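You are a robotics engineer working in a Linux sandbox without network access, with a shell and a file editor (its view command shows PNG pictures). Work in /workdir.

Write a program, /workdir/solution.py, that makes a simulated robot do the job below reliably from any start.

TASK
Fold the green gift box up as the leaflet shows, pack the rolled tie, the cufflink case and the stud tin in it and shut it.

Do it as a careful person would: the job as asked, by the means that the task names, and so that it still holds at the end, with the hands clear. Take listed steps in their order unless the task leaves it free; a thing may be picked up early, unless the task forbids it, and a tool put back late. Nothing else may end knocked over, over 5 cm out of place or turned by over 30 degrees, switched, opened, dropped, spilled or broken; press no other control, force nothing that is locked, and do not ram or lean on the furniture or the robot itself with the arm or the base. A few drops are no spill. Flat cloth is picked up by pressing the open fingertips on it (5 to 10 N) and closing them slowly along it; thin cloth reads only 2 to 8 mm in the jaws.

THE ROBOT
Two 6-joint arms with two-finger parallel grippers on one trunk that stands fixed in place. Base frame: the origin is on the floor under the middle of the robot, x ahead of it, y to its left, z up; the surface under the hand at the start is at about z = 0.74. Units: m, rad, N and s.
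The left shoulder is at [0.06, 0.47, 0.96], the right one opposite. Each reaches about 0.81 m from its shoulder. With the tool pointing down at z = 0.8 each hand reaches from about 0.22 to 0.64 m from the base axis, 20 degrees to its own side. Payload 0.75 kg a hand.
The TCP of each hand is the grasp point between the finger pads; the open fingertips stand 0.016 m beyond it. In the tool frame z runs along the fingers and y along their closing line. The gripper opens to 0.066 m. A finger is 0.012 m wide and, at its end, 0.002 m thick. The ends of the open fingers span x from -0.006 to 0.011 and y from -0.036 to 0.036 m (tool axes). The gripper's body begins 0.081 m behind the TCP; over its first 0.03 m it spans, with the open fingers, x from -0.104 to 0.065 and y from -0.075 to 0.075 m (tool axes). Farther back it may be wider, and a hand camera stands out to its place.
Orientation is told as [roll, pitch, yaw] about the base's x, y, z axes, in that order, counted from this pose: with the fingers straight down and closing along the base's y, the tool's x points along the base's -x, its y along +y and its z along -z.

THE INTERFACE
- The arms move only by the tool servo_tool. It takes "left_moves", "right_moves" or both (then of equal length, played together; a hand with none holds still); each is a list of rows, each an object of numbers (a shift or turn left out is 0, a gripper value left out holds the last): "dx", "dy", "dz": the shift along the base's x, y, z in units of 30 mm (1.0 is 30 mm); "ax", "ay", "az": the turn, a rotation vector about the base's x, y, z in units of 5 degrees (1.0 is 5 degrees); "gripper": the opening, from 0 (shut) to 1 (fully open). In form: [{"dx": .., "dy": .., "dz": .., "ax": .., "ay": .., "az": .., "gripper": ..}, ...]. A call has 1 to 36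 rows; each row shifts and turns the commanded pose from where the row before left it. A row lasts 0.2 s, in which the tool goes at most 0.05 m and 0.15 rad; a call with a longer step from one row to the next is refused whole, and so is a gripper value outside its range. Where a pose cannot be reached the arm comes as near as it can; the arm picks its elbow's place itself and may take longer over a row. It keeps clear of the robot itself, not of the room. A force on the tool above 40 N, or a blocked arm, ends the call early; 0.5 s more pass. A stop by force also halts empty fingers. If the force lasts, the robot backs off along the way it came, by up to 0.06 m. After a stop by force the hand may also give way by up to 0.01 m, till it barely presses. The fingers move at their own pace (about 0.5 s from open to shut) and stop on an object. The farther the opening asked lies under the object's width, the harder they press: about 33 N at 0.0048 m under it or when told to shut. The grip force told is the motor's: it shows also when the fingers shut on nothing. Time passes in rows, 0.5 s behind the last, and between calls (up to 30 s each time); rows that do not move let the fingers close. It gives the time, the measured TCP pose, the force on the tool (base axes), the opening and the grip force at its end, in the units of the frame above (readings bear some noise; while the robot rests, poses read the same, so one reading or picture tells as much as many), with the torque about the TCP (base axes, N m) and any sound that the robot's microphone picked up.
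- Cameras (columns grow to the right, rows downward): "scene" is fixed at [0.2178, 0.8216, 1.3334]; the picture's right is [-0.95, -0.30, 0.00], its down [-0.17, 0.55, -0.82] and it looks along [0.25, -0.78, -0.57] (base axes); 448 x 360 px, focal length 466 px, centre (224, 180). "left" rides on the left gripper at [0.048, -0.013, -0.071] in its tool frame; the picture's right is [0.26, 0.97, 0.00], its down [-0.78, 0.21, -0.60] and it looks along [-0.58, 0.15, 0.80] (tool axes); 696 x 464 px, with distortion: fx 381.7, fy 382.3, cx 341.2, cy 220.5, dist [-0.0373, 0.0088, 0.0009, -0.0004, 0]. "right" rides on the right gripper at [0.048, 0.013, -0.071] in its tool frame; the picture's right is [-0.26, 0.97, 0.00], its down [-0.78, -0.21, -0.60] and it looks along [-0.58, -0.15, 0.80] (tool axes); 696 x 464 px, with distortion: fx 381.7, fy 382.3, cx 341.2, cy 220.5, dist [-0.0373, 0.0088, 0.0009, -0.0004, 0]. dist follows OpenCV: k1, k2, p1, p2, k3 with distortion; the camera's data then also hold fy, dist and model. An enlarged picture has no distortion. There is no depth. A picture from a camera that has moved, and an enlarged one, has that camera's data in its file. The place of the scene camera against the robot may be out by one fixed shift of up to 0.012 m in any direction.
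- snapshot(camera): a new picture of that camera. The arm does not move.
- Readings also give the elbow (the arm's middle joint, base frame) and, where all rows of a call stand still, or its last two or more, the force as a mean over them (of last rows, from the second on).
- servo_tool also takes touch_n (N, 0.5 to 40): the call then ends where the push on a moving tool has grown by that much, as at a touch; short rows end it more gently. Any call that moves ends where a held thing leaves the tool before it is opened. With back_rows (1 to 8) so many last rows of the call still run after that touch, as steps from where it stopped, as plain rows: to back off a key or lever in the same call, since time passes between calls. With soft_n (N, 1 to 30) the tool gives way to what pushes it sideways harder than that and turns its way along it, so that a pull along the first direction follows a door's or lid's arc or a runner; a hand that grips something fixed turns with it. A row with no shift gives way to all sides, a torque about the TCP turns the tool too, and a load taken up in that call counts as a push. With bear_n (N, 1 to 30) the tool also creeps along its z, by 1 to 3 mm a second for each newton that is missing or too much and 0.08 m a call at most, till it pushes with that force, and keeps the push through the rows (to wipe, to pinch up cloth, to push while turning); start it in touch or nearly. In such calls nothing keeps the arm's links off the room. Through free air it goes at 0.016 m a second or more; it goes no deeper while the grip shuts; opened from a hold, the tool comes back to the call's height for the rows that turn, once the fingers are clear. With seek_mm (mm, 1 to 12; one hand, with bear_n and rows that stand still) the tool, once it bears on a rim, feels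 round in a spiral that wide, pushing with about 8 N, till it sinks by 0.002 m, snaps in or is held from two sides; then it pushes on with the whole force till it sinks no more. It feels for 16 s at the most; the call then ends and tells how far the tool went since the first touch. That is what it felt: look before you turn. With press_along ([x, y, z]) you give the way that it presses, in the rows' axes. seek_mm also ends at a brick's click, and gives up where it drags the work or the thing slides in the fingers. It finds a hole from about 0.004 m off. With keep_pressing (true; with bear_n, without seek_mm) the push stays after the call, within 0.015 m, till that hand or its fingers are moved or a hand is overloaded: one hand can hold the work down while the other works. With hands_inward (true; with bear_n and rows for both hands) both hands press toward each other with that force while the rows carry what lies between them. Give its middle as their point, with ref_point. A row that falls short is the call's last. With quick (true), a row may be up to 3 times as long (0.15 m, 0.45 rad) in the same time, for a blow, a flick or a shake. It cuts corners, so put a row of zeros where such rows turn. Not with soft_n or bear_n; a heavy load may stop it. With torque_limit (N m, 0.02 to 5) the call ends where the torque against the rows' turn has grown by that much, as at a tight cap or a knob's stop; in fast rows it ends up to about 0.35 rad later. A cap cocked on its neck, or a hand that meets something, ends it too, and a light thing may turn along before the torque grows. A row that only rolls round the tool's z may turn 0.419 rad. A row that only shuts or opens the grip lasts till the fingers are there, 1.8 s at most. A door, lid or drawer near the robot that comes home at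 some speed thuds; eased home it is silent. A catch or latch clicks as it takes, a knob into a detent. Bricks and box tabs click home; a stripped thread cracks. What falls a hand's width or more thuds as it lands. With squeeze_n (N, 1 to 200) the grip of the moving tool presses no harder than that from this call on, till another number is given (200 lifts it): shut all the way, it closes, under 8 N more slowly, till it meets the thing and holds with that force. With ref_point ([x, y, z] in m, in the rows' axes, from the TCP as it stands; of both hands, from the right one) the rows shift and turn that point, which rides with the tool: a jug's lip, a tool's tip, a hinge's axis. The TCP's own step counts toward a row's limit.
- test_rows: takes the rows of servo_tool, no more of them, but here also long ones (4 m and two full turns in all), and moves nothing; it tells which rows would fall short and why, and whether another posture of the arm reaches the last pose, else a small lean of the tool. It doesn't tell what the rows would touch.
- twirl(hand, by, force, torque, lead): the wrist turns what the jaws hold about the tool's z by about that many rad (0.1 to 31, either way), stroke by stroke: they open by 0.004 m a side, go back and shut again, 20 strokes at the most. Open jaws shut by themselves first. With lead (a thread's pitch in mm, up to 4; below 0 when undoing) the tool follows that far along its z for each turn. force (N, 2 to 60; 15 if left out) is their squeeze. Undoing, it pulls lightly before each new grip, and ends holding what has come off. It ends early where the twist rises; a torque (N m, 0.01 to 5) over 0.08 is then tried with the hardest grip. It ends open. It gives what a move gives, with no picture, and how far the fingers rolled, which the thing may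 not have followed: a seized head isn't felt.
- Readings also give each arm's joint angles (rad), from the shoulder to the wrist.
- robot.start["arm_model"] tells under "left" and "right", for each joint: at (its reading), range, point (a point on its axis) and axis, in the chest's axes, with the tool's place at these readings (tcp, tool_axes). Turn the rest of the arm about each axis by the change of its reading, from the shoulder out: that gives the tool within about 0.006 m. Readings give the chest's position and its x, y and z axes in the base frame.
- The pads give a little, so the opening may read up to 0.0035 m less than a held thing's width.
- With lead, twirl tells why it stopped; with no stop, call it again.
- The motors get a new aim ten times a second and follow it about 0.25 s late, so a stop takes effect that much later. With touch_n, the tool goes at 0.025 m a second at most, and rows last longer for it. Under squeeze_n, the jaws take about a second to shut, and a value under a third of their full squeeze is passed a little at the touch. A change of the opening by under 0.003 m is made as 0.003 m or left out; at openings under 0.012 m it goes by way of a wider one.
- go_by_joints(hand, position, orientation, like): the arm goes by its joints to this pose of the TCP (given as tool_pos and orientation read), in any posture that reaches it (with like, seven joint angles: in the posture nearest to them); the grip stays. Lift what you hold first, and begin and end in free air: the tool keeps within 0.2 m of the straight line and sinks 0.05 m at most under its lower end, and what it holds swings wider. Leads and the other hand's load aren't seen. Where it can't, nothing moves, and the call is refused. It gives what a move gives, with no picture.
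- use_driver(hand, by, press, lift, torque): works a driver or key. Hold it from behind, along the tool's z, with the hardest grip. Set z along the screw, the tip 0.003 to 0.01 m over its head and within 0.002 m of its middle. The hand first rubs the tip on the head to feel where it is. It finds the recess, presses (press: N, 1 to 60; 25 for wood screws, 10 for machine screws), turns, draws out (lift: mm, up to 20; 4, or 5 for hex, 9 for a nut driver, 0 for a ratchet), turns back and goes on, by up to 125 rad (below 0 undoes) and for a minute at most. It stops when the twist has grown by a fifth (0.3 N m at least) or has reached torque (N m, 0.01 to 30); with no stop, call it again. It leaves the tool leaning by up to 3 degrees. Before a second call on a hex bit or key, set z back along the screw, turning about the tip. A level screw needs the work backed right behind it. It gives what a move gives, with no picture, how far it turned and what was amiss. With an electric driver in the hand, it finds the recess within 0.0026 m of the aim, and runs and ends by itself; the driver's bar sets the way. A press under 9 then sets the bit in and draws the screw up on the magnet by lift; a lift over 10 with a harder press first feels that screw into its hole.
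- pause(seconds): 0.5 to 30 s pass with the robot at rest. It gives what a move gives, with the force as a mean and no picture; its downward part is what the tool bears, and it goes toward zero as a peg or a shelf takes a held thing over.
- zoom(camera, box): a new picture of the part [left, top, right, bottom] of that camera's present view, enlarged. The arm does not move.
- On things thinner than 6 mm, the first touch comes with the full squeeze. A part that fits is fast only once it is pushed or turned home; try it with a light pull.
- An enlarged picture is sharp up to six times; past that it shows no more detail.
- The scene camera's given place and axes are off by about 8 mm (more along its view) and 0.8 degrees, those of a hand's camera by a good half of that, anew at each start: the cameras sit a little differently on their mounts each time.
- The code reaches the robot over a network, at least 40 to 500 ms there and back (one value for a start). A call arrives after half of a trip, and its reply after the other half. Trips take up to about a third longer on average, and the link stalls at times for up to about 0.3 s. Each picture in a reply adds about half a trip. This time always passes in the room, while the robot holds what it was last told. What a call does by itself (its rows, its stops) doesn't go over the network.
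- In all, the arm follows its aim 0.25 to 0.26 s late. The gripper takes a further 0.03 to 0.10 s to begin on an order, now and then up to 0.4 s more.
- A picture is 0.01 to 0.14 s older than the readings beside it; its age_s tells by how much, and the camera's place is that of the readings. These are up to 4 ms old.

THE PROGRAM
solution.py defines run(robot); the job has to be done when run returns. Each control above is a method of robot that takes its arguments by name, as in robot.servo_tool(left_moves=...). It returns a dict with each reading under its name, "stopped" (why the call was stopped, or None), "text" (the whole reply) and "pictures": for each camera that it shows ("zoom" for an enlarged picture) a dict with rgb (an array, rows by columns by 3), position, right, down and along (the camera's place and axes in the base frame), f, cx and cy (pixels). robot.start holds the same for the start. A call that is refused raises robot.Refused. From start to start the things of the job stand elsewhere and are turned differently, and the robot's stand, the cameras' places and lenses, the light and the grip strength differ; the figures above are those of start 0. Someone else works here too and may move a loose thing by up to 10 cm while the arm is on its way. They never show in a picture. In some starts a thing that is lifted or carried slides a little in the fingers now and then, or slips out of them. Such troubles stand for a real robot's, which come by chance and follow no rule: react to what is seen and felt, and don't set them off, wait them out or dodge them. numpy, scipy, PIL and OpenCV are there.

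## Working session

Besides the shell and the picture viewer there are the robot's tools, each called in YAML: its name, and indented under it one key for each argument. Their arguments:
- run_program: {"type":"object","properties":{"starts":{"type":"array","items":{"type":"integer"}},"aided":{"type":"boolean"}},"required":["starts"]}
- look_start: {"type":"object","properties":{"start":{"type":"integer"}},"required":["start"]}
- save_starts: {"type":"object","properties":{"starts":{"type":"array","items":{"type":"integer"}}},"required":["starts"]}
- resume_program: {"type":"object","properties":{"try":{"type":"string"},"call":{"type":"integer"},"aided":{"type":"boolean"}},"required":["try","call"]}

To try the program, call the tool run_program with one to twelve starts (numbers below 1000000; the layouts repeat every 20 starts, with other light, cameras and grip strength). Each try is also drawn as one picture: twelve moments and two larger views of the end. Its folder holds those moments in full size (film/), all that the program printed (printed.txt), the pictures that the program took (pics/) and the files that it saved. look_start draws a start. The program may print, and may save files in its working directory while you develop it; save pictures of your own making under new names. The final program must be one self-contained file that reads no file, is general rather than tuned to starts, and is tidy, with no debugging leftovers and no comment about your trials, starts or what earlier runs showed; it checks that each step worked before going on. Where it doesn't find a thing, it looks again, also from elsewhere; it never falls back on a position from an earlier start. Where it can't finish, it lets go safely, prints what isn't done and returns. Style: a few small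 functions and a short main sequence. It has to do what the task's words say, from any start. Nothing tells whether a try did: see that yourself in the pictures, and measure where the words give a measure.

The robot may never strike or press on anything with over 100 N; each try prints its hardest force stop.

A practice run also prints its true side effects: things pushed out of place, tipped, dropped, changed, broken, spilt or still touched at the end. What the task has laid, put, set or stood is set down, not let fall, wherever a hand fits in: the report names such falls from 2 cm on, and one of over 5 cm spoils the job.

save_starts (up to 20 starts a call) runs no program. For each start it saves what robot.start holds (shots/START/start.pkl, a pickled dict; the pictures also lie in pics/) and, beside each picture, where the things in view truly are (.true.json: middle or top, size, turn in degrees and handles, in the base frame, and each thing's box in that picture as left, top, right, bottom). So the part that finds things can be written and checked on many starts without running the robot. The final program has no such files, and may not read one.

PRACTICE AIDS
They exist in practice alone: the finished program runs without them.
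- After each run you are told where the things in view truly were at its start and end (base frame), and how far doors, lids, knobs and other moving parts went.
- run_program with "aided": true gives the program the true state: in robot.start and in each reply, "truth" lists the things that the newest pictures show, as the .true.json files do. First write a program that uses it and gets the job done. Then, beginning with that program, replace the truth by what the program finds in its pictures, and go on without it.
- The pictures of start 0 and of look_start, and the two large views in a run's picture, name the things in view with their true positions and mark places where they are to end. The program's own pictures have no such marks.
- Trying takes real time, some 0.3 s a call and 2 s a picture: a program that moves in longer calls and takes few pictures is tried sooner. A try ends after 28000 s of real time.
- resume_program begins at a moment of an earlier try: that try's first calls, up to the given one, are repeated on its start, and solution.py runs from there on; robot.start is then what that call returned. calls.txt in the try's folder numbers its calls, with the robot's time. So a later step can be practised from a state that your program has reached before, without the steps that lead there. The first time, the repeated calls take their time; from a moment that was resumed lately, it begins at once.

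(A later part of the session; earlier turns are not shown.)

run_program:
  starts: [59,60,61,62,63,64,67,71]
  aided: true

```text
start 59: the program ran to its end; ended at 2068 s after 973 calls; force stops 0; side effects: none; picture: runs/084_start59/film.png
truly, at the start (base frame, m): green gift box middle [0.458, -0.005, 0.741], turned 13.0 degrees; rolled tie middle [0.535, -0.237, 0.757], turned 126.0 degrees; green gift box inside top [0.458, -0.004, 0.743], turned 13.0 degrees; cufflink case middle [0.411, -0.302, 0.753], turned 158.0 degrees; stud tin middle [0.282, -0.234, 0.751], turned -106.0 degrees; green gift box left side middle [0.345, -0.031, 0.741], turned to 0.0 degrees (shut 90.0, open 0.0); green gift box left back ear middle [0.322, 0.071, 0.741], turned to 0.0 degrees (shut 90.0, open 0.0); green gift box left front ear middle [0.369, -0.136, 0.741], turned to -0.0 degrees (shut 90.0, open 0.0); green gift box back wall middle [0.434, 0.098, 0.741], turned to -0.0 degrees (shut 90.0, open 0.0); green gift box left lid wing middle [0.309, 0.175, 0.741], turned to 0.0 degrees (shut 90.0, open 0.0); green gift box front wall middle [0.482, -0.108, 0.741], turned to -0.0 degrees (shut 90.0, open 0.0); green gift box wall top middle [0.488, -0.135, 0.741], turned to -0.0 degrees (shut 90.0, open 0.0); green gift box lid middle [0.412, 0.196, 0.741], turned to 0.0 degrees (shut 90.0, open 0.0); green gift box inner wall middle [0.494, -0.161, 0.741], turned to 0.0 degrees (shut 90.0, open 0.0); green gift box right side middle [0.571, 0.02, 0.741], turned to 0.0 degrees (shut 90.0, open 0.0); green gift box right back ear middle [0.547, 0.123, 0.741], turned to 0.0 degrees (shut 90.0, open 0.0)
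truly, at the end (base frame, m): green gift box middle [0.351, -0.029, 0.741], turned 0.0 degrees; green gift box inside top [0.351, -0.027, 0.743], turned 0.0 degrees; green gift box wall top middle [0.351, -0.107, 0.79], turned to 80.9 degrees (shut 90.0, open 0.0); green gift box inner wall middle [0.351, -0.104, 0.767], turned to 98.1 degrees (shut 90.0, open 0.0); green gift box front wall middle [0.351, -0.111, 0.766], turned to 89.5 degrees (shut 90.0, open 0.0); green gift box lid middle [0.351, -0.022, 0.786], turned to 94.9 degrees (shut 90.0, open 0.0); green gift box lid flap middle [0.351, -0.099, 0.763], turned to 84.8 degrees (shut 90.0, open 0.0); green gift box left lid wing middle [0.265, -0.024, 0.768], turned to 90.4 degrees (shut 90.0, open 0.0); green gift box left side middle [0.26, -0.029, 0.766], turned to 90.1 degrees (shut 90.0, open 0.0); green gift box left back ear middle [0.287, 0.05, 0.765], turned to 89.6 degrees (shut 90.0, open 0.0); green gift box right lid wing middle [0.437, -0.024, 0.768], turned to 94.2 degrees (shut 90.0, open 0.0); green gift box right side middle [0.443, -0.029, 0.766], turned to 89.6 degrees (shut 90.0, open 0.0); green gift box back wall middle [0.352, 0.054, 0.766], turned to 87.5 degrees (shut 90.0, open 0.0)
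truly, parts that move: green gift box left side turns from 90 (shut) to 0 (open) degrees: 0 at the start, 0 to 149.7 on the way, 90.1 at the end; green gift box left back ear turns from 90 (shut) to 0 (open) degrees: 0 at the start, -36 to 172 on the way, 89.6 at the end; green gift box left front ear turns from 90 (shut) to 0 (open) degrees: -0 at the start, -36 to 156.4 on the way, 89.6 at the end; green gift box back wall turns from 90 (shut) to 0 (open) degrees: -0 at the start, -2.3 to 90.7 on the way, 87.5 at the end; green gift box left lid wing turns from 90 (shut) to 0 (open) degrees: 0 at the start, 0 to 172 on the way, 90.4 at the end; green gift box front wall turns from 90 (shut) to 0 (open) degrees: -0 at the start, -1.8 to 91.4 on the way, 89.5 at the end; green gift box wall top turns from 90 (shut) to 0 (open) degrees: -0 at the start, -0.5 to 93.9 on the way, 80.9 at the end; green gift box lid turns from 90 (shut) to 0 (open) degrees: 0 at the start, -1.2 to 94.9 on the way, 94.9 at the end

start 60: the program ran to its end; ended at 2132 s after 1001 calls; force stops 0; side effects: none; picture: runs/084_start60/film.png
truly, at the start (base frame, m): green gift box middle [0.409, 0.108, 0.741], turned 32.0 degrees; rolled tie middle [0.506, -0.207, 0.757], turned 26.0 degrees; green gift box inside top [0.408, 0.109, 0.743], turned 32.0 degrees; cufflink case middle [0.592, -0.12, 0.753], turned 106.0 degrees; stud tin middle [0.28, -0.07, 0.751], turned -163.0 degrees; green gift box left side middle [0.311, 0.046, 0.741], turned to 0.0 degrees (shut 90.0, open 0.0); green gift box left back ear middle [0.255, 0.135, 0.741], turned to 0.0 degrees (shut 90.0, open 0.0); green gift box back wall middle [0.352, 0.197, 0.741], turned to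 -0.0 degrees (shut 90.0, open 0.0); green gift box left front ear middle [0.368, -0.045, 0.741], turned to -0.0 degrees (shut 90.0, open 0.0); green gift box front wall middle [0.465, 0.018, 0.741], turned to -0.0 degrees (shut 90.0, open 0.0); green gift box left lid wing middle [0.208, 0.228, 0.741], turned to 0.0 degrees (shut 90.0, open 0.0); green gift box lid middle [0.298, 0.282, 0.741], turned to -0.0 degrees (shut 90.0, open 0.0); green gift box right side middle [0.506, 0.169, 0.741], turned to 0.0 degrees (shut 90.0, open 0.0); green gift box wall top middle [0.48, -0.005, 0.741], turned to -0.0 degrees (shut 90.0, open 0.0); green gift box right back ear middle [0.45, 0.258, 0.741], turned to 0.0 degrees (shut 90.0, open 0.0); green gift box inner wall middle [0.494, -0.028, 0.741], turned to -0.0 degrees (shut 90.0, open 0.0)
truly, at the end (base frame, m): green gift box middle [0.346, -0.024, 0.741], turned 0.0 degrees; green gift box inside top [0.346, -0.022, 0.743], turned 0.0 degrees; green gift box wall top middle [0.345, -0.102, 0.79], turned to 85.5 degrees (shut 90.0, open 0.0); green gift box front wall middle [0.345, -0.106, 0.766], turned to 89.4 degrees (shut 90.0, open 0.0); green gift box inner wall middle [0.345, -0.099, 0.766], turned to 93.6 degrees (shut 90.0, open 0.0); green gift box lid flap middle [0.345, -0.094, 0.765], turned to 85.5 degrees (shut 90.0, open 0.0); green gift box lid middle [0.346, -0.017, 0.787], turned to 94.2 degrees (shut 90.0, open 0.0); green gift box left lid wing middle [0.259, -0.019, 0.769], turned to 91.3 degrees (shut 90.0, open 0.0); green gift box left side middle [0.254, -0.024, 0.766], turned to 89.5 degrees (shut 90.0, open 0.0); green gift box left back ear middle [0.281, 0.055, 0.766], turned to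 89.5 degrees (shut 90.0, open 0.0); green gift box right side middle [0.437, -0.024, 0.766], turned to 90.3 degrees (shut 90.0, open 0.0); green gift box back wall middle [0.346, 0.059, 0.766], turned to 87.5 degrees (shut 90.0, open 0.0)
truly, parts that move: green gift box left side turns from 90 (shut) to 0 (open) degrees: 0 at the start, 0 to 153.2 on the way, 89.5 at the end; green gift box left back ear turns from 90 (shut) to 0 (open) degrees: 0 at the start, -48.8 to 172 on the way, 89.5 at the end; green gift box back wall turns from 90 (shut) to 0 (open) degrees: -0 at the start, -3.7 to 90.6 on the way, 87.5 at the end; green gift box left front ear turns from 90 (shut) to 0 (open) degrees: -0 at the start, -48.9 to 153 on the way, 89.6 at the end; green gift box front wall turns from 90 (shut) to 0 (open) degrees: -0 at the start, -4.5 to 91.7 on the way, 89.4 at the end; green gift box left lid wing turns from 90 (shut) to 0 (open) degrees: 0 at the start, 0 to 172 on the way, 91.3 at the end; green gift box lid turns from 90 (shut) to 0 (open) degrees: -0 at the start, -1.5 to 94.2 on the way, 94.2 at the end; green gift box right side turns from 90 (shut) to 0 (open) degrees: 0 at the start, 0 to 148.5 on the way, 90.3 at the end

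start 61: the program ran to its end; ended at 2156 s after 981 calls; force stops 0; side effects: none; picture: runs/084_start61/film.png
truly, at the start (base frame, m): green gift box middle [0.323, 0.145, 0.741], turned -2.0 degrees; rolled tie middle [0.449, -0.098, 0.757], turned 111.0 degrees; green gift box inside top [0.323, 0.147, 0.743], turned -2.0 degrees; cufflink case middle [0.366, -0.155, 0.753], turned -95.0 degrees; stud tin middle [0.349, -0.07, 0.751], turned 45.0 degrees; green gift box inner wall middle [0.318, -0.015, 0.741], turned to 0.0 degrees (shut 90.0, open 0.0); green gift box wall top middle [0.319, 0.012, 0.741], turned to -0.0 degrees (shut 90.0, open 0.0); green gift box right front ear middle [0.435, 0.034, 0.741], turned to -0.0 degrees (shut 90.0, open 0.0); green gift box front wall middle [0.32, 0.039, 0.741], turned to -0.0 degrees (shut 90.0, open 0.0); green gift box left side middle [0.207, 0.148, 0.741], turned to -0.0 degrees (shut 90.0, open 0.0); green gift box left front ear middle [0.204, 0.041, 0.741], turned to -0.0 degrees (shut 90.0, open 0.0); green gift box back wall middle [0.326, 0.251, 0.741], turned to -0.0 degrees (shut 90.0, open 0.0); green gift box right side middle [0.439, 0.141, 0.741], turned to 0.0 degrees (shut 90.0, open 0.0); green gift box left back ear middle [0.211, 0.254, 0.741], turned to 0.0 degrees (shut 90.0, open 0.0); green gift box right back ear middle [0.442, 0.247, 0.741], turned to 0.0 degrees (shut 90.0, open 0.0); green gift box lid middle [0.329, 0.351, 0.741], turned to 0.0 degrees (shut 90.0, open 0.0)
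truly, at the end (base frame, m): green gift box middle [0.353, -0.025, 0.741], turned 0.0 degrees; green gift box inside top [0.353, -0.024, 0.743], turned 0.0 degrees; green gift box wall top middle [0.354, -0.104, 0.79], turned to 83.4 degrees (shut 90.0, open 0.0); green gift box inner wall middle [0.354, -0.1, 0.767], turned to 95.7 degrees (shut 90.0, open 0.0); green gift box front wall middle [0.354, -0.107, 0.766], turned to 89.4 degrees (shut 90.0, open 0.0); green gift box lid flap middle [0.354, -0.096, 0.765], turned to 85.2 degrees (shut 90.0, open 0.0); green gift box lid middle [0.353, -0.018, 0.787], turned to 94.5 degrees (shut 90.0, open 0.0); green gift box left lid wing middle [0.266, -0.021, 0.768], turned to 91.0 degrees (shut 90.0, open 0.0); green gift box left side middle [0.262, -0.026, 0.766], turned to 90.9 degrees (shut 90.0, open 0.0); green gift box right lid wing middle [0.439, -0.02, 0.768], turned to 94.0 degrees (shut 90.0, open 0.0); green gift box right side middle [0.445, -0.025, 0.766], turned to 89.6 degrees (shut 90.0, open 0.0); green gift box back wall middle [0.353, 0.057, 0.766], turned to 87.5 degrees (shut 90.0, open 0.0); box leaflet middle [0.705, 0.281, 0.873], turned -83.0 degrees
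truly, parts that move: green gift box inner wall turns from 90 (shut) to 0 (open) degrees: 0 at the start, 0 to 104.7 on the way, 95.7 at the end; green gift box wall top turns from 90 (shut) to 0 (open) degrees: -0 at the start, -0.2 to 94.4 on the way, 83.4 at the end; green gift box right front ear turns from 90 (shut) to 0 (open) degrees: -0 at the start, -43.9 to 151.9 on the way, 89.6 at the end; green gift box front wall turns from 90 (shut) to 0 (open) degrees: -0 at the start, -1.1 to 90.6 on the way, 89.4 at the end; green gift box left side turns from 90 (shut) to 0 (open) degrees: -0 at the start, -0 to 152.4 on the way, 90.9 at the end; green gift box left front ear turns from 90 (shut) to 0 (open) degrees: -0 at the start, -46.2 to 152.4 on the way, 89.6 at the end; green gift box back wall turns from 90 (shut) to 0 (open) degrees: -0 at the start, -1.5 to 90.7 on the way, 87.5 at the end; green gift box right side turns from 90 (shut) to 0 (open) degrees: 0 at the start, 0 to 151.6 on the way, 89.6 at the end

start 62: the program ran to its end; ended at 2428 s after 1091 calls; force stops 1, the hardest at 40 N; side effects: none; picture: runs/084_start62/film.png
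truly, at the start (base frame, m): green gift box middle [0.441, 0.256, 0.741], turned -19.0 degrees; rolled tie middle [0.414, -0.13, 0.757], turned 100.0 degrees; green gift box inside top [0.442, 0.258, 0.743], turned -19.0 degrees; cufflink case middle [0.419, -0.04, 0.753], turned 25.0 degrees; stud tin middle [0.318, 0.026, 0.751], turned 120.0 degrees; green gift box back wall middle [0.476, 0.356, 0.741], turned to -0.0 degrees (shut 90.0, open 0.0); green gift box left back ear middle [0.367, 0.394, 0.741], turned to 0.0 degrees (shut 90.0, open 0.0); green gift box lid middle [0.509, 0.451, 0.741], turned to 0.0 degrees (shut 90.0, open 0.0); green gift box right back ear middle [0.585, 0.317, 0.741], turned to 0.0 degrees (shut 90.0, open 0.0); green gift box left side middle [0.332, 0.294, 0.741], turned to 0.0 degrees (shut 90.0, open 0.0); green gift box right side middle [0.55, 0.218, 0.741], turned to 0.0 degrees (shut 90.0, open 0.0); green gift box left lid wing middle [0.411, 0.489, 0.741], turned to 0.0 degrees (shut 90.0, open 0.0); short divider middle [0.357, -0.9, 0.76], turned -90.0 degrees; long divider middle [0.399, -0.9, 0.76], turned -90.0 degrees; hem gauge middle [0.315, -0.9, 0.762], turned -90.0 degrees; short divider middle [0.441, -0.9, 0.76], turned -90.0 degrees
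truly, at the end (base frame, m): green gift box middle [0.345, -0.024, 0.741], turned 0.0 degrees; green gift box wall top middle [0.344, -0.103, 0.79], turned to 83.7 degrees (shut 90.0, open 0.0); green gift box lid flap middle [0.345, -0.095, 0.768], turned to 87.2 degrees (shut 90.0, open 0.0); green gift box inner wall middle [0.344, -0.099, 0.767], turned to 95.4 degrees (shut 90.0, open 0.0); green gift box front wall middle [0.344, -0.106, 0.766], turned to 89.4 degrees (shut 90.0, open 0.0); green gift box lid middle [0.345, -0.018, 0.789], turned to 92.6 degrees (shut 90.0, open 0.0); green gift box left lid wing middle [0.258, -0.02, 0.77], turned to 91.7 degrees (shut 90.0, open 0.0); green gift box left side middle [0.253, -0.024, 0.766], turned to 89.2 degrees (shut 90.0, open 0.0); green gift box right lid wing middle [0.43, -0.021, 0.77], turned to 95.1 degrees (shut 90.0, open 0.0); green gift box left back ear middle [0.28, 0.054, 0.766], turned to 90.5 degrees (shut 90.0, open 0.0); green gift box right side middle [0.437, -0.025, 0.766], turned to 89.2 degrees (shut 90.0, open 0.0); green gift box back wall middle [0.345, 0.058, 0.766], turned to 88.1 degrees (shut 90.0, open 0.0)
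truly, parts that move: green gift box back wall turns from 90 (shut) to 0 (open) degrees: -0 at the start, -3.4 to 90.7 on the way, 88.1 at the end; green gift box left back ear turns from 90 (shut) to 0 (open) degrees: 0 at the start, -42.6 to 172 on the way, 90.5 at the end; green gift box lid turns from 90 (shut) to 0 (open) degrees: 0 at the start, -1.1 to 92.6 on the way, 92.6 at the end; green gift box right back ear turns from 90 (shut) to 0 (open) degrees: 0 at the start, -32.9 to 172 on the way, 90.5 at the end; green gift box left side turns from 90 (shut) to 0 (open) degrees: 0 at the start, 0 to 151.5 on the way, 89.2 at the end; green gift box right side turns from 90 (shut) to 0 (open) degrees: 0 at the start, 0 to 148.7 on the way, 89.2 at the end; green gift box left lid wing turns from 90 (shut) to 0 (open) degrees: 0 at the start, 0 to 172 on the way, 91.7 at the end; green gift box right lid wing turns from 90 (shut) to 0 (open) degrees: 0 at the start, 0 to 172 on the way, 95.1 at the end

start 63: the program ran to its end; ended at 2389 s after 1074 calls; force stops 0; side effects: none; picture: runs/084_start63/film.png
truly, at the start (base frame, m): green gift box middle [0.305, 0.193, 0.741], turned 1.0 degrees; rolled tie middle [0.569, -0.054, 0.757], turned -89.0 degrees; green gift box inside top [0.305, 0.195, 0.743], turned 1.0 degrees; cufflink case middle [0.326, -0.167, 0.753], turned 67.0 degrees; stud tin middle [0.325, -0.07, 0.751], turned 80.0 degrees; box leaflet middle [0.602, 0.266, 0.873], turned -87.0 degrees; green gift box right back ear middle [0.419, 0.3, 0.741], turned to 0.0 degrees (shut 90.0, open 0.0); green gift box right side middle [0.421, 0.195, 0.741], turned to 0.0 degrees (shut 90.0, open 0.0); green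 gift box back wall middle [0.304, 0.299, 0.741], turned to -0.0 degrees (shut 90.0, open 0.0); green gift box right lid wing middle [0.408, 0.404, 0.741], turned to 0.0 degrees (shut 90.0, open 0.0); green gift box lid middle [0.302, 0.399, 0.741], turned to 0.0 degrees (shut 90.0, open 0.0); green gift box right front ear middle [0.422, 0.087, 0.741], turned to -0.0 degrees (shut 90.0, open 0.0); green gift box inner wall middle [0.307, 0.033, 0.741], turned to 0.0 degrees (shut 90.0, open 0.0); green gift box wall top middle [0.307, 0.06, 0.741], turned to -0.0 degrees (shut 90.0, open 0.0); green gift box front wall middle [0.306, 0.087, 0.741], turned to -0.0 degrees (shut 90.0, open 0.0); green gift box left back ear middle [0.188, 0.297, 0.741], turned to 0.0 degrees (shut 90.0, open 0.0)
truly, at the end (base frame, m): green gift box middle [0.344, 0.13, 0.741], turned 17.0 degrees; rolled tie middle [0.302, 0.123, 0.76], turned -129.0 degrees; green gift box inside top [0.343, 0.131, 0.743], turned 17.0 degrees; cufflink case middle [0.552, -0.286, 0.753], turned 1.0 degrees; stud tin middle [0.45, -0.284, 0.751], turned 20.0 degrees; green gift box lid flap middle [0.268, 0.382, 0.85], turned to 59.7 degrees (shut 90.0, open 0.0); green gift box right lid wing middle [0.372, 0.334, 0.815], turned to 95.2 degrees (shut 90.0, open 0.0); green gift box lid middle [0.288, 0.315, 0.797], turned to -1.1 degrees (shut 90.0, open 0.0); green gift box left lid wing middle [0.208, 0.285, 0.815], turned to 94.8 degrees (shut 90.0, open 0.0); green gift box back wall middle [0.314, 0.228, 0.753], turned to 27.1 degrees (shut 90.0, open 0.0); green gift box right back ear middle [0.384, 0.221, 0.766], turned to 95.0 degrees (shut 90.0, open 0.0); green gift box left back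 ear middle [0.26, 0.184, 0.765], turned to 94.7 degrees (shut 90.0, open 0.0); green gift box right side middle [0.432, 0.156, 0.766], turned to 89.3 degrees (shut 90.0, open 0.0); box leaflet middle [0.603, 0.267, 0.873], turned -86.0 degrees; green gift box left side middle [0.256, 0.103, 0.766], turned to 90.6 degrees (shut 90.0, open 0.0); green gift box wall top middle [0.366, 0.054, 0.79], turned to 80.5 degrees (shut 90.0, open 0.0)
truly, parts that move: green gift box right back ear turns from 90 (shut) to 0 (open) degrees: 0 at the start, -32.2 to 172 on the way, 95 at the end; green gift box right side turns from 90 (shut) to 0 (open) degrees: 0 at the start, 0 to 148.6 on the way, 89.3 at the end; green gift box back wall turns from 90 (shut) to 0 (open) degrees: -0 at the start, -2.2 to 80.5 on the way, 27.1 at the end; green gift box right lid wing turns from 90 (shut) to 0 (open) degrees: 0 at the start, -1.3 to 172 on the way, 95.2 at the end; green gift box lid turns from 90 (shut) to 0 (open) degrees: 0 at the start, -1.5 to 4.8 on the way, -1.1 at the end; green gift box right front ear turns from 90 (shut) to 0 (open) degrees: -0 at the start, -32.2 to 148.8 on the way, 89.6 at the end; green gift box inner wall turns from 90 (shut) to 0 (open) degrees: 0 at the start, 0 to 107.6 on the way, 98.5 at the end; green gift box wall top turns from 90 (shut) to 0 (open) degrees: -0 at the start, -0.3 to 93.6 on the way, 80.5 at the end

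start 64: the program ran to its end; ended at 2312 s after 959 calls; force stops 0; side effects: none; picture: runs/084_start64/film.png
truly, at the start (base frame, m): green gift box middle [0.435, 0.035, 0.741], turned 5.0 degrees; rolled tie middle [0.623, -0.142, 0.757], turned -28.0 degrees; green gift box inside top [0.435, 0.037, 0.743], turned 5.0 degrees; cufflink case middle [0.602, -0.234, 0.753], turned 42.0 degrees; stud tin middle [0.436, -0.218, 0.751], turned -61.0 degrees; green gift box left side middle [0.32, 0.024, 0.741], turned to 0.0 degrees (shut 90.0, open 0.0); green gift box left back ear middle [0.31, 0.129, 0.741], turned to 0.0 degrees (shut 90.0, open 0.0); green gift box back wall middle [0.425, 0.14, 0.741], turned to -0.0 degrees (shut 90.0, open 0.0); green gift box left front ear middle [0.33, -0.083, 0.741], turned to -0.0 degrees (shut 90.0, open 0.0); green gift box inner wall middle [0.45, -0.124, 0.741], turned to 0.0 degrees (shut 90.0, open 0.0); green gift box front wall middle [0.445, -0.07, 0.741], turned to -0.0 degrees (shut 90.0, open 0.0); green gift box wall top middle [0.448, -0.098, 0.741], turned to -0.0 degrees (shut 90.0, open 0.0); green gift box left lid wing middle [0.31, 0.233, 0.741], turned to 0.0 degrees (shut 90.0, open 0.0); green gift box right side middle [0.55, 0.046, 0.741], turned to 0.0 degrees (shut 90.0, open 0.0); green gift box lid middle [0.415, 0.24, 0.741], turned to 0.0 degrees (shut 90.0, open 0.0); green gift box right back ear middle [0.54, 0.151, 0.741], turned to 0.0 degrees (shut 90.0, open 0.0)
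truly, at the end (base frame, m): green gift box middle [0.342, -0.025, 0.741], turned 0.0 degrees; green gift box inside top [0.342, -0.023, 0.743], turned 0.0 degrees; green gift box wall top middle [0.342, -0.104, 0.79], turned to 84.7 degrees (shut 90.0, open 0.0); green gift box lid flap middle [0.342, -0.095, 0.767], turned to 86.2 degrees (shut 90.0, open 0.0); green gift box front wall middle [0.342, -0.107, 0.766], turned to 89.4 degrees (shut 90.0, open 0.0); green gift box inner wall middle [0.342, -0.1, 0.767], turned to 94.4 degrees (shut 90.0, open 0.0); green gift box lid middle [0.342, -0.018, 0.788], turned to 93.5 degrees (shut 90.0, open 0.0); green gift box left lid wing middle [0.256, -0.021, 0.77], turned to 92.4 degrees (shut 90.0, open 0.0); green gift box left side middle [0.251, -0.025, 0.766], turned to 91.1 degrees (shut 90.0, open 0.0); green gift box right lid wing middle [0.427, -0.021, 0.77], turned to 95.2 degrees (shut 90.0, open 0.0); green gift box right side middle [0.434, -0.025, 0.766], turned to 89.3 degrees (shut 90.0, open 0.0); green gift box back wall middle [0.342, 0.057, 0.766], turned to 87.5 degrees (shut 90.0, open 0.0)
truly, parts that move: green gift box left side turns from 90 (shut) to 0 (open) degrees: 0 at the start, 0 to 156.2 on the way, 91.1 at the end; green gift box left back ear turns from 90 (shut) to 0 (open) degrees: 0 at the start, -59 to 172 on the way, 90 at the end; green gift box back wall turns from 90 (shut) to 0 (open) degrees: -0 at the start, -2.9 to 90.7 on the way, 87.5 at the end; green gift box left front ear turns from 90 (shut) to 0 (open) degrees: -0 at the start, -59.1 to 153 on the way, 89.6 at the end; green gift box inner wall turns from 90 (shut) to 0 (open) degrees: 0 at the start,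 -0.1 to 106.7 on the way, 94.4 at the end; green gift box front wall turns from 90 (shut) to 0 (open) degrees: -0 at the start, -1.3 to 90.7 on the way, 89.4 at the end; green gift box wall top turns from 90 (shut) to 0 (open) degrees: -0 at the start, -0.2 to 94.6 on the way, 84.7 at the end; green gift box left lid wing turns from 90 (shut) to 0 (open) degrees: 0 at the start, 0 to 172 on the way, 92.4 at the end

start 67: the program ran to its end; ended at 2364 s after 1006 calls; force stops 1, the hardest at 40 N; side effects: none; picture: runs/084_start67/film.png
truly, at the start (base frame, m): green gift box middle [0.313, 0.131, 0.741], turned 23.0 degrees; rolled tie middle [0.208, -0.159, 0.757], turned -130.0 degrees; green gift box inside top [0.312, 0.133, 0.743], turned 23.0 degrees; cufflink case middle [0.369, -0.104, 0.753], turned -70.0 degrees; stud tin middle [0.291, -0.112, 0.751], turned -68.0 degrees; green gift box right side middle [0.419, 0.177, 0.741], turned to 0.0 degrees (shut 90.0, open 0.0); green gift box right back ear middle [0.377, 0.274, 0.741], turned to 0.0 degrees (shut 90.0, open 0.0); green gift box back wall middle [0.271, 0.228, 0.741], turned to -0.0 degrees (shut 90.0, open 0.0); green gift box right front ear middle [0.461, 0.078, 0.741], turned to -0.0 degrees (shut 90.0, open 0.0); green gift box front wall middle [0.355, 0.034, 0.741], turned to -0.0 degrees (shut 90.0, open 0.0); green gift box inner wall middle [0.376, -0.016, 0.741], turned to 0.0 degrees (shut 90.0, open 0.0); box leaflet middle [0.632, 0.147, 0.873], turned -97.0 degrees; green gift box wall top middle [0.366, 0.009, 0.741], turned to -0.0 degrees (shut 90.0, open 0.0); green gift box left side middle [0.207, 0.085, 0.741], turned to 0.0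 degrees (shut 90.0, open 0.0); green gift box right lid wing middle [0.327, 0.365, 0.741], turned to 0.0 degrees (shut 90.0, open 0.0); green gift box left front ear middle [0.249, -0.013, 0.741], turned to -0.0 degrees (shut 90.0, open 0.0)
truly, at the end (base frame, m): green gift box middle [0.341, -0.028, 0.741], turned 0.0 degrees; green gift box wall top middle [0.341, -0.107, 0.79], turned to 85.2 degrees (shut 90.0, open 0.0); green gift box lid flap middle [0.341, -0.098, 0.769], turned to 86.6 degrees (shut 90.0, open 0.0); green gift box front wall middle [0.341, -0.11, 0.766], turned to 89.4 degrees (shut 90.0, open 0.0); green gift box lid middle [0.341, -0.021, 0.789], turned to 93.0 degrees (shut 90.0, open 0.0); green gift box inner wall middle [0.341, -0.103, 0.766], turned to 93.9 degrees (shut 90.0, open 0.0); green gift box left lid wing middle [0.255, -0.024, 0.77], turned to 94.4 degrees (shut 90.0, open 0.0); green gift box left side middle [0.249, -0.028, 0.766], turned to 90.1 degrees (shut 90.0, open 0.0); green gift box right lid wing middle [0.426, -0.024, 0.77], turned to 95.7 degrees (shut 90.0, open 0.0); green gift box left back ear middle [0.276, 0.05, 0.765], turned to 89.4 degrees (shut 90.0, open 0.0); green gift box right side middle [0.432, -0.028, 0.766], turned to 89.7 degrees (shut 90.0, open 0.0); green gift box back wall middle [0.341, 0.054, 0.766], turned to 87.4 degrees (shut 90.0, open 0.0); box leaflet middle [0.632, 0.147, 0.873], turned -97.0 degrees
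truly, parts that move: green gift box right side turns from 90 (shut) to 0 (open) degrees: 0 at the start, 0 to 150.2 on the way, 89.7 at the end; green gift box right back ear turns from 90 (shut) to 0 (open) degrees: 0 at the start, -39.3 to 172 on the way, 89.4 at the end; green gift box back wall turns from 90 (shut) to 0 (open) degrees: -0 at the start, -2.5 to 90.7 on the way, 87.4 at the end; green gift box right front ear turns from 90 (shut) to 0 (open) degrees: -0 at the start, -39.4 to 153.9 on the way, 89.6 at the end; green gift box front wall turns from 90 (shut) to 0 (open) degrees: -0 at the start, -1.2 to 91.5 on the way, 89.4 at the end; green gift box inner wall turns from 90 (shut) to 0 (open) degrees: 0 at the start, -0.3 to 104.2 on the way, 93.9 at the end; green gift box wall top turns from 90 (shut) to 0 (open) degrees: -0 at the start, -0.3 to 97.3 on the way, 85.2 at the end; green gift box left side turns from 90 (shut) to 0 (open) degrees: 0 at the start, 0 to 155.7 on the way, 90.1 at the end

start 71: the program ran to its end; ended at 2286 s after 1059 calls; force stops 0; side effects: none; picture: runs/084_start71/film.png
truly, at the start (base frame, m): green gift box middle [0.262, 0.065, 0.741], turned -1.0 degrees; rolled tie middle [0.438, -0.127, 0.757], turned 5.0 degrees; green gift box inside top [0.262, 0.067, 0.743], turned -1.0 degrees; cufflink case middle [0.336, -0.206, 0.753], turned -22.0 degrees; stud tin middle [0.425, -0.254, 0.751], turned 128.0 degrees; green gift box right side middle [0.377, 0.063, 0.741], turned to 0.0 degrees (shut 90.0, open 0.0); green gift box right back ear middle [0.379, 0.168, 0.741], turned to 0.0 degrees (shut 90.0, open 0.0); green gift box back wall middle [0.263, 0.171, 0.741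], turned to -0.0 degrees (shut 90.0, open 0.0); green gift box right front ear middle [0.375, -0.044, 0.741], turned to -0.0 degrees (shut 90.0, open 0.0); green gift box front wall middle [0.26, -0.04, 0.741], turned to -0.0 degrees (shut 90.0, open 0.0); green gift box right lid wing middle [0.371, 0.273, 0.741], turned to 0.0 degrees (shut 90.0, open 0.0); green gift box lid middle [0.265, 0.272, 0.741], turned to 0.0 degrees (shut 90.0, open 0.0); green gift box wall top middle [0.259, -0.068, 0.741], turned to -0.0 degrees (shut 90.0, open 0.0); green gift box inner wall middle [0.259, -0.095, 0.741], turned to 0.0 degrees (shut 90.0, open 0.0); box leaflet middle [0.626, 0.1, 0.873], turned -102.0 degrees; green gift box lid flap middle [0.267, 0.368, 0.741], turned to 0.0 degrees (shut 90.0, open 0.0)
truly, at the end (base frame, m): green gift box middle [0.347, -0.025, 0.741], turned 0.0 degrees; green gift box inside top [0.347, -0.023, 0.743], turned 0.0 degrees; green gift box wall top middle [0.347, -0.103, 0.79], turned to 86.3 degrees (shut 90.0, open 0.0); green gift box front wall middle [0.347, -0.107, 0.766], turned to 89.4 degrees (shut 90.0, open 0.0); green gift box inner wall middle [0.347, -0.099, 0.766], turned to 92.8 degrees (shut 90.0, open 0.0); green gift box lid flap middle [0.347, -0.095, 0.766], turned to 85.7 degrees (shut 90.0, open 0.0); green gift box lid middle [0.347, -0.018, 0.787], turned to 94.0 degrees (shut 90.0, open 0.0); green gift box left lid wing middle [0.26, -0.021, 0.769], turned to 91.8 degrees (shut 90.0, open 0.0); green gift box left side middle [0.256, -0.025, 0.766], turned to 91.5 degrees (shut 90.0, open 0.0); green gift box right lid wing middle [0.432, -0.02, 0.769], turned to 94.9 degrees (shut 90.0, open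 0.0); green gift box right side middle [0.438, -0.024, 0.766], turned to 90.9 degrees (shut 90.0, open 0.0); green gift box back wall middle [0.347, 0.058, 0.766], turned to 87.5 degrees (shut 90.0, open 0.0); box leaflet middle [0.628, 0.1, 0.873], turned -102.0 degrees
truly, parts that move: green gift box right side turns from 90 (shut) to 0 (open) degrees: 0 at the start, 0 to 150.5 on the way, 90.9 at the end; green gift box right back ear turns from 90 (shut) to 0 (open) degrees: 0 at the start, -38.6 to 172 on the way, 89.5 at the end; green gift box back wall turns from 90 (shut) to 0 (open) degrees: -0 at the start, -2.4 to 90.7 on the way, 87.5 at the end; green gift box right front ear turns from 90 (shut) to 0 (open) degrees: -0 at the start, -38.6 to 149.9 on the way, 89.6 at the end; green gift box front wall turns from 90 (shut) to 0 (open) degrees: -0 at the start, -2.1 to 91 on the way, 89.4 at the end; green gift box right lid wing turns from 90 (shut) to 0 (open) degrees: 0 at the start, 0 to 172 on the way, 94.9 at the end; green gift box lid turns from 90 (shut) to 0 (open) degrees: 0 at the start, -1.1 to 94 on the way, 94 at the end; green gift box wall top turns from 90 (shut) to 0 (open) degrees: -0 at the start, -0.2 to 97.5 on the way, 86.3 at the end
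```

```bash
cd /workdir; python3 dev/brief.py 084
```

```text
## start59 par:tie par:tin d nick(s+=2)@122 nick(s+=8)@149 d sweep(s+=78)@197 d d lever(s-=13)@247 d sweep(s-=80)@295 SEEN{be-~30/-20} turn(be-=-20)@316 SEEN{be-~-51/-20} turn(be-=81)@337 turn(fe-=82)@358 turn d(be+=75)@392 turn(fe+=76)@412 lift lever(F=5 T=0)@434(F=44 T=1)@455 break <466 right 7 the held thing left the tool>(F=21 T=42 I=1 s-=77 s+=74)@476 lock clickclick(F=89 T=85 I=94)@524 press s(be+=95)@559 press s(be-=94)@594 lever(fl=10)@615 lever(w-=10)@636 s lever(w+=10)@669 stand lever(B=12 L=-1)@690(B=28 L=0)@715 sweep(w+=94 B=25)@758 s sweep(w-=90 B=27)@813 sweep(fl=52 B=26)@850 s put:tie(fl=52 B=26)@883 put:case(fl=52 B=26)@907 put:tin(fl=52 B=26)@931 close(B=88 L=95 fl=85)@973 
  END t=2068 calls 973 wall 2327 cpu 109 
## start60 par:case par:tie par:tin d d d d d d d nick(s+=6)@225 d sweep(s+=80)@273 d lever(s-=12)@309 sweep(s-=82)@343 turn(be-=77)@364 turn(fe-=81)@385 turn d(be+=81)@419 turn(fe+=80)@439 lift lever(F=7 T=0)@461(F=44 T=1)@482 break(F=23 T=39 I=1 s-=78 s+=78)@503 lock clickclick(F=89 T=89 I=90)@553 SEEN{fe+~76/90} press s(be+=94)@588 press s(be-=95)@623 lever(fl=11)@644 lever(w-=10)@665 s lever(w+=10)@698 stand lever(B=10 L=-2)@719(B=28 L=0)@744 sweep(w+=95 B=27)@787 s sweep(w-=92 B=27)@842 sweep(fl=55 B=27)@879 s put:tie(fl=55 B=26)@911 put:case(fl=55 B=26)@935 put:tin(fl=55 B=26)@959 close(B=88 L=94 fl=86)@1001 
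  END t=2132 calls 1001 wall 2377 cpu 107 
## start61 par:tie par:tin par:case d nick(s+=5)@140 nick(s+=13)@167 d sweep(s+=82)@216 d lever(s-=13)@252 sweep(s-=82)@286 turn(be-=81)@307 turn(fe-=81)@328 turn d(be+=81)@362 turn(fe+=80)@382 lift lever(F=6 T=0)@404(F=41 T=10)@425 break <436 right 7 the held thing left the tool>(F=24 T=38 I=5 s-=78 s+=79)@446 lock clickclick(F=89 T=90 I=89)@496 SEEN{fe+~75/90} press s(be+=96)@531 press s(be-=95)@566 lever(fl=11)@587 lever(w-=11)@608 s lever(w+=9)@641 stand s lever(B=10 L=-1)@674(B=29 L=0)@699 s s sweep(w+=95 B=28)@766 s sweep(w-=91 B=28)@821 sweep(fl=58 B=28)@858 s put:tie(fl=58 B=27)@891 put:case(fl=58 B=27)@915 put:tin(fl=58 B=27)@939 close(B=88 L=94 fl=85)@981 
  END t=2156 calls 981 wall 2377 cpu 105 
## start62 par:case par:tin par:tie d d d nick(s+=2)@169 nick <183 left 14  at 40 N >(s+=9)@199 d sweep(s+=80)@248 d d lever(s-=12)@298 sweep(s-=82)@332 turn d(be-=81)@367 turn(fe-=82)@388 turn d(be+=76)@423 turn(fe+=78)@443 lift lever(F=7 T=0)@465(F=44 T=5)@486 break(F=25 T=39 I=2 s-=78 s+=77)@507 lock clickclick(F=89 T=89 I=90)@557 SEEN{fe-~-21/90 fe+~76/90} press s(be+=96)@592 press s(be-=96)@627 lever(fl=12)@648 lever(w-=12)@669 s lever(w+=9)@702 stand lever <712 right 16 the held thing left the tool> 
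  loosen the back crease: stopped in row 16 (right hand): the held thing left the tool; the commanded pose is now the measured one
 (B=6 L=0)@727 s s lever(B=11 L=-1)@772(B=28 L=0)@797 sweep(w+=96 B=27)@840 s sweep(w-=92 B=27)@895 sweep(fl=57 B=28)@932 s s put:tie(fl=57 B=27)@976 put:case(fl=57 B=27)@1000 put:tin <1014 right 7 the held thing left the tool> 
  pack the stud tin: stopped in row 7 (right hand): the held thing left the tool; the commanded pose is now the measured one
 (fl=57 B=27)@1029 put:tin(fl=57 B=27)@1049 close(B=88 L=93 fl=87)@1091 
  END t=2428 calls 1091 wall 2638 cpu 112 
## start63 par:tie par:tin par:case !!case51@82 !!case37@83 
  set the cufflink case aside: the jaws missed the cufflink case
  par:case d nick(s+=4)@167 sweep(s+=80)@201 d d lever(s-=12)@252 sweep(s-=82)@286 turn(be-=82)@307 turn(fe-=78)@328 turn d(be+=81)@362 turn(fe+=77)@382 lift lever(F=6 T=0)@404(F=44 T=1)@425 break <436 right 6 the held thing left the tool>(F=21 T=42 I=1 s-=77 s+=75)@446 lock clickclick(F=89 T=88 I=92)@494 SEEN{fe+~76/90} press s(be+=96)@529 press s POSE[-3, -1, 0]@541(be-=96)@564 lever POSE[-3, -1, 0]@585(fl=11)@585 lever(w-=12)@606 s lever POSE[-3, -2, 1]@639(w+=9)@639 stand lever(B=12 L=-2)@660 POSE[-3, -1, 0]@685(B=28 L=0)@685 sweep(w+=95 B=26)@728 s s sweep POSE[-3, -2, 1]@795(w-=95 B=27)@795 sweep POSE[-3, -2, 1]@832(fl=60 B=28)@832 s s put:tie(fl=60 B=27)@877 put:case !!tie113@891 share0.77(fl=60 B=27)@901 put:case par:case put:case par:case <941 right 8 the held thing left the tool> 
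  pack the cufflink case: stopped in row 8 (right hand): the held thing left the tool; the commanded pose is now the measured one
 (fl=60 B=27)@956 put:case par:case put:case par:case put:case par:case put:case par:case put:case par:case 
  The job is not finished: could not pack the cufflink case
  
  END t=2389 calls 1074 wall 2531 cpu 103 
## start64 par:tie par:case par:tin d d d d nick(s+=5)@183 sweep(s+=81)@217 d lever(s-=13)@253 sweep(s-=84)@287 turn(be-=82)@309 turn(fe-=81)@330 turn d(be+=82)@364 turn(fe+=78)@384 lift d lever(F=7 T=0)@420(F=44 T=1)@441 break <452 right 7 the held thing left the tool>(F=22 T=43 I=1 s-=79 s+=77)@462 lock clickclick(F=89 T=88 I=91)@510 SEEN{fe+~76/90} press s(be+=97)@545 press s(be-=97)@580 lever(fl=9)@601 lever(w-=12)@622 s lever(w+=10)@655 stand lever(B=12 L=-2)@676(B=29 L=0)@701 sweep(w+=96 B=28)@744 s sweep(w-=93 B=26)@799 sweep(fl=57 B=27)@836 s put:tie(fl=57 B=27)@869 put:case(fl=57 B=27)@893 put:tin(fl=57 B=27)@917 close(B=88 L=94 fl=86)@959 
  END t=2312 calls 959 wall 2507 cpu 105 
## start67 par:case par:tin par:tie d <105 left 14  at 40 N > d d d d nick(s+=3)@203 nick(s+=9)@230 d sweep(s+=83)@278 d lever(s-=14)@314 sweep(s-=84)@348 turn(be-=82)@369 turn(fe-=80)@390 turn d(be+=82)@424 turn(fe+=82)@444 lift lever(F=7 T=0)@466(F=44 T=2)@487 break(F=23 T=43 I=1 s-=78 s+=81)@508 lock clickclick(F=89 T=88 I=91)@558 SEEN{fe+~73/90} press s(be+=96)@593 press s(be-=97)@628 lever(fl=9)@649 lever(w-=12)@670 s lever(w+=9)@703 stand lever(B=11 L=-1)@724(B=28 L=0)@749 sweep(w+=96 B=28)@792 s sweep(w-=95 B=28)@847 sweep(fl=54 B=28)@884 s put:tie(fl=54 B=28)@916 put:case(fl=54 B=28)@940 put:tin(fl=54 B=28)@964 close(B=87 L=93 fl=87)@1006 
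  END t=2363 calls 1006 wall 2596 cpu 108 
## start71 par:tie par:tin par:case d d nick(s+=6)@200 nick(s+=14)@227 d sweep(s+=82)@275 d d lever(s-=11)@325 d d sweep(s-=81)@387 turn(be-=81)@408 turn(fe-=81)@429 turn d(be+=75)@464 turn(fe+=76)@484 lift lever(F=6 T=0)@506(F=44 T=4)@527 break(F=22 T=41 I=1 s-=77 s+=76)@548 lock clickclick(F=89 T=90 I=89)@598 SEEN{fe-~-20/90 fe+~76/90} press s(be+=94)@633 press s(be-=96)@668 lever(fl=9)@689 lever(w-=10)@710 s lever(w+=9)@743 stand s lever(B=9 L=0)@776(B=28 L=0)@801 sweep(w+=95 B=27)@844 s sweep(w-=92 B=27)@899 sweep(fl=56 B=27)@936 s put:tie(fl=56 B=27)@969 put:case(fl=56 B=27)@993 put:tin(fl=56 B=27)@1017 close(B=88 L=94 fl=86)@1059 
  END t=2286 calls 1059 wall 2526 cpu 114 
```

```bash
cd /workdir; awk '$1+0>=878 && $1+0<=896' runs/084_start63/fine.txt | cut -c1-125; grep -n -A12 "^put_in cufflink" runs/084_start63/out.txt | head -40 | cut -c1-170
```

```text
   878 l [-44.6 383.9 266.7] [-43.3 449.9 268.6] w 66.0 F [ 8.7 -4.4  3.8] | [351. -17.   1.] s-=91 s+=89 fe-=90 fe+=90 be-=9
   879 r [-39.3 -50.8 187.8] [-97.8 -20.7 193. ] w 66.0 F [ -6.2 -11.9  -1.3] | [351. -17.   1.] s-=91 s+=89 fe-=90 fe+=90 be
   880 r [-39.6 -50.1 187.2] [-98.1 -20.1 192.5] w 66.0 F [-4.8 -9.9 -2. ] | [351. -17.   1.] s-=91 s+=89 fe-=90 fe+=90 be-=9
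   882 l [-44.3 384.1 264.6] [-43.2 450.1 264.2] w 66.0 F [ 8.6 -3.7  4. ] | [351. -17.   1.] s-=91 s+=89 fe-=90 fe+=90 be-=9
   883 r [ -31.8 -324.9  189.7] [ -67.3 -269.6  195.9] w 66.0 F [9.  4.7 0.5] | [351. -17.   1.] s-=91 s+=89 fe-=90 fe+=90 be
   884 r [ -32.2 -325.7  189.4] [ -67.6 -270.3  195.6] w 66.0 F [ 8.3  6.3 -0.4] | [351. -17.   1.] s-=91 s+=89 fe-=90 fe+=90
   886 l [-45.2 385.4 264.3] [-44.1 451.4 264.3] w 66.0 F [ 9.7 -1.9  3.6] | [351. -17.   1.] s-=91 s+=89 fe-=90 fe+=90 be-=9
   887 r [  -4.7 -308.9  172.9] [  -7.  -243.   171.8] w 66.0 F [-7.6 -5.1 -0.4] | [351. -17.   1.] s-=91 s+=89 fe-=90 fe+=90
   888 r [  -9.9 -306.9   57.6] [ -12.3 -240.9   57.9] w 66.0 F [1.2 0.9 4.7] | [351. -17.   1.] s-=91 s+=89 fe-=90 fe+=90 be
   889 r [  -3.8 -306.     7.4] [  -5.8 -240.1    6.9] w 66.0 F [-6.5 -5.5  5.6] | [351. -17.   1.] s-=91 s+=89 fe-=90 fe+=90
   890 r [  -2.3 -292.9    6.7] [  -3.8 -249.4    6.6] w 43.5 F [-4.1 -2.1  3.8] | [351. -17.   1.] s-=91 s+=89 fe-=90 fe+=90
   891 r [  10.1 -137.1   68.1] [ 19.6 -94.6  67.7] w 43.5 F [-14.7 -14.2   0. ] | [349. 106.  13.] s-=91 s+=89 fe-=90 fe+=90
   892 r [  11.5 -146.2   18.8] [  21.1 -104.    19.4] w 43.3 F [ 2.5 -0.9 14.9] | [347. 114.  14.] s-=91 s+=89 fe-=90 fe+=90
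   893 r [   3.6 -161.1   18.9] [  18.1 -106.6   19.6] w 56.4 F [3.  2.9 0.1] | [346. 122.  16.] s-=91 s+=89 fe-=90 fe+=90 be
   894 r [   7.2 -164.5   18.5] [  21.2 -109.9   19. ] w 56.4 F [ 5.9  5.9 -2.7] | [346. 122.  16.] s-=91 s+=89 fe-=90 fe+=90
   895 r [  -2.5 -160.   168.1] [  12.1 -105.5  168.6] w 56.4 F [ 0.5  0.5 -5.8] | [346. 122.  16.] s-=91 s+=89 fe-=90 fe+=90
   896 l [ 24.6 214.4 300.8] [ 84.  185.7 299.1] w 66.0 F [-6.2  6.3 -6.2] | [346. 122.  16.] s-=91 s+=89 fe-=90 fe+=90 be-=9
95:put_in cufflink case t=2046
96-    spot cufflink case [885] [ 349.  -290.3] 3 err [-7.  -4.3] 1 z 0.753 tilt 0
97-  !! rolled tie moved 113 to [0.306, 0.106, 0.76] call 891 hand 0.14 away
98-  !! rolled tie moved 6 to [0.304, 0.112, 0.76] call 892 hand 0.14 away
99-  !! rolled tie moved 5 to [0.304, 0.117, 0.76] call 893 hand 0.14 away
100-    look 0.77 [901] err [-2.3 -3.8 -1. ] | [346. 122.  16.] s-=91 s+=89 fe-=90 fe+=90 be-=95 be+=95 F=90 T=80 I=99 B=27 L=-1 w-=95 w+=95 fl=60 | 
101-    spot cufflink case [905] [389.5  -3.1] 3 err [-4.5 -4.1] 1 z 0.753 tilt 0
102:put_in cufflink case t=2104
103-    spot cufflink case [909] [389.   -2.8] 3 err [-5.  -3.8] 1 z 0.753 tilt 0
104-park cufflink case t=2108
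105-    spot cufflink case [913] [389.2  -2.7] 3 err [-4.8 -3.7] 1 z 0.753 tilt 0
106-  !! rolled tie moved 6 to [0.302, 0.123, 0.76] call 917 hand 0.14 away
107-    spot cufflink case [927] [ 547.  -290.8] 9 err [-7.  -6.8] -1 z 0.753 tilt 0
108:put_in cufflink case t=2146
109-    spot cufflink case [931] [ 547.1 -291.2] 9 err [-6.9 -7.2] -1 z 0.753 tilt 0
110-park cufflink case t=2150
111-    spot cufflink case [935] [ 547.1 -291. ] 9 err [-6.9 -7. ] -1 z 0.753 tilt 0
112-  .. call 941 right stopped in row 8 (right hand): the held thing left the tool; the commanded pose is now the
113-pack the cufflink case: stopped in row 8 (right hand): the held thing left the tool; the commanded pose is now the measured one
114-    look 0.80 [956] err [-2.9 -3.7 -0.9] | [344. 130.  17.] s-=91 s+=89 fe-=90 fe+=90 be-=95 be+=95 F=90 T=80 I=98 B=27 L=-1 w-=95 w+=95 fl=60 | 
115:put_in cufflink case t=2194
116-    spot cufflink case [960] [ 529.2 -289.9] 3 err [-7.8 -6.9] 2 z 0.753 tilt 0
117-park cufflink case t=2205
118-    spot cufflink case [964] [ 529.1 -289.6] 3 err [-7.9 -6.6] 2 z 0.753 tilt 0
119-    spot cufflink case [978] [ 544.4 -291.8] 0 err [-7.6 -6.8] 0 z 0.753 tilt 0
120:put_in cufflink case t=2236
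121-    spot cufflink case [982] [ 544.5 -291.8] 0 err [-7.5 -6.8] 0 z 0.753 tilt 0
122-park cufflink case t=2240
123-    spot cufflink case [986] [ 544.2 -291.8] 0 err [-7.8 -6.8] 0 z 0.753 tilt 0
124-    spot cufflink case [1000] [ 549.3 -295.2] 0 err [-7.7 -7.2] -1 z 0.753 tilt 0
125:put_in cufflink case t=2272
126-    spot cufflink case [1004] [ 549.5 -295.3] 3 err [-7.5 -7.3] 2 z 0.753 tilt 0
127-park cufflink case t=2275
128-    spot cufflink case [1008] [ 549.5 -294.9] 3 err [-7.5 -6.9] 2 z 0.753 tilt 0
129-    spot cufflink case [1022] [ 543.2 -292.8] 0 err [-7.8 -6.8] 1 z 0.753 tilt 0
130:put_in cufflink case t=2306
131-    spot cufflink case [1026] [ 543.2 -292.7] 0 err [-7.8 -6.7] 1 z 0.753 tilt 0
132-park cufflink case t=2310
133-    spot cufflink case [1030] [ 543.3 -292.6] 0 err [-7.7 -6.6] 1 z 0.753 tilt 0
134-    spot cufflink case [1044] [ 543.9 -290.3] 0 err [-8.1 -7.3] 0 z 0.753 tilt 0
```

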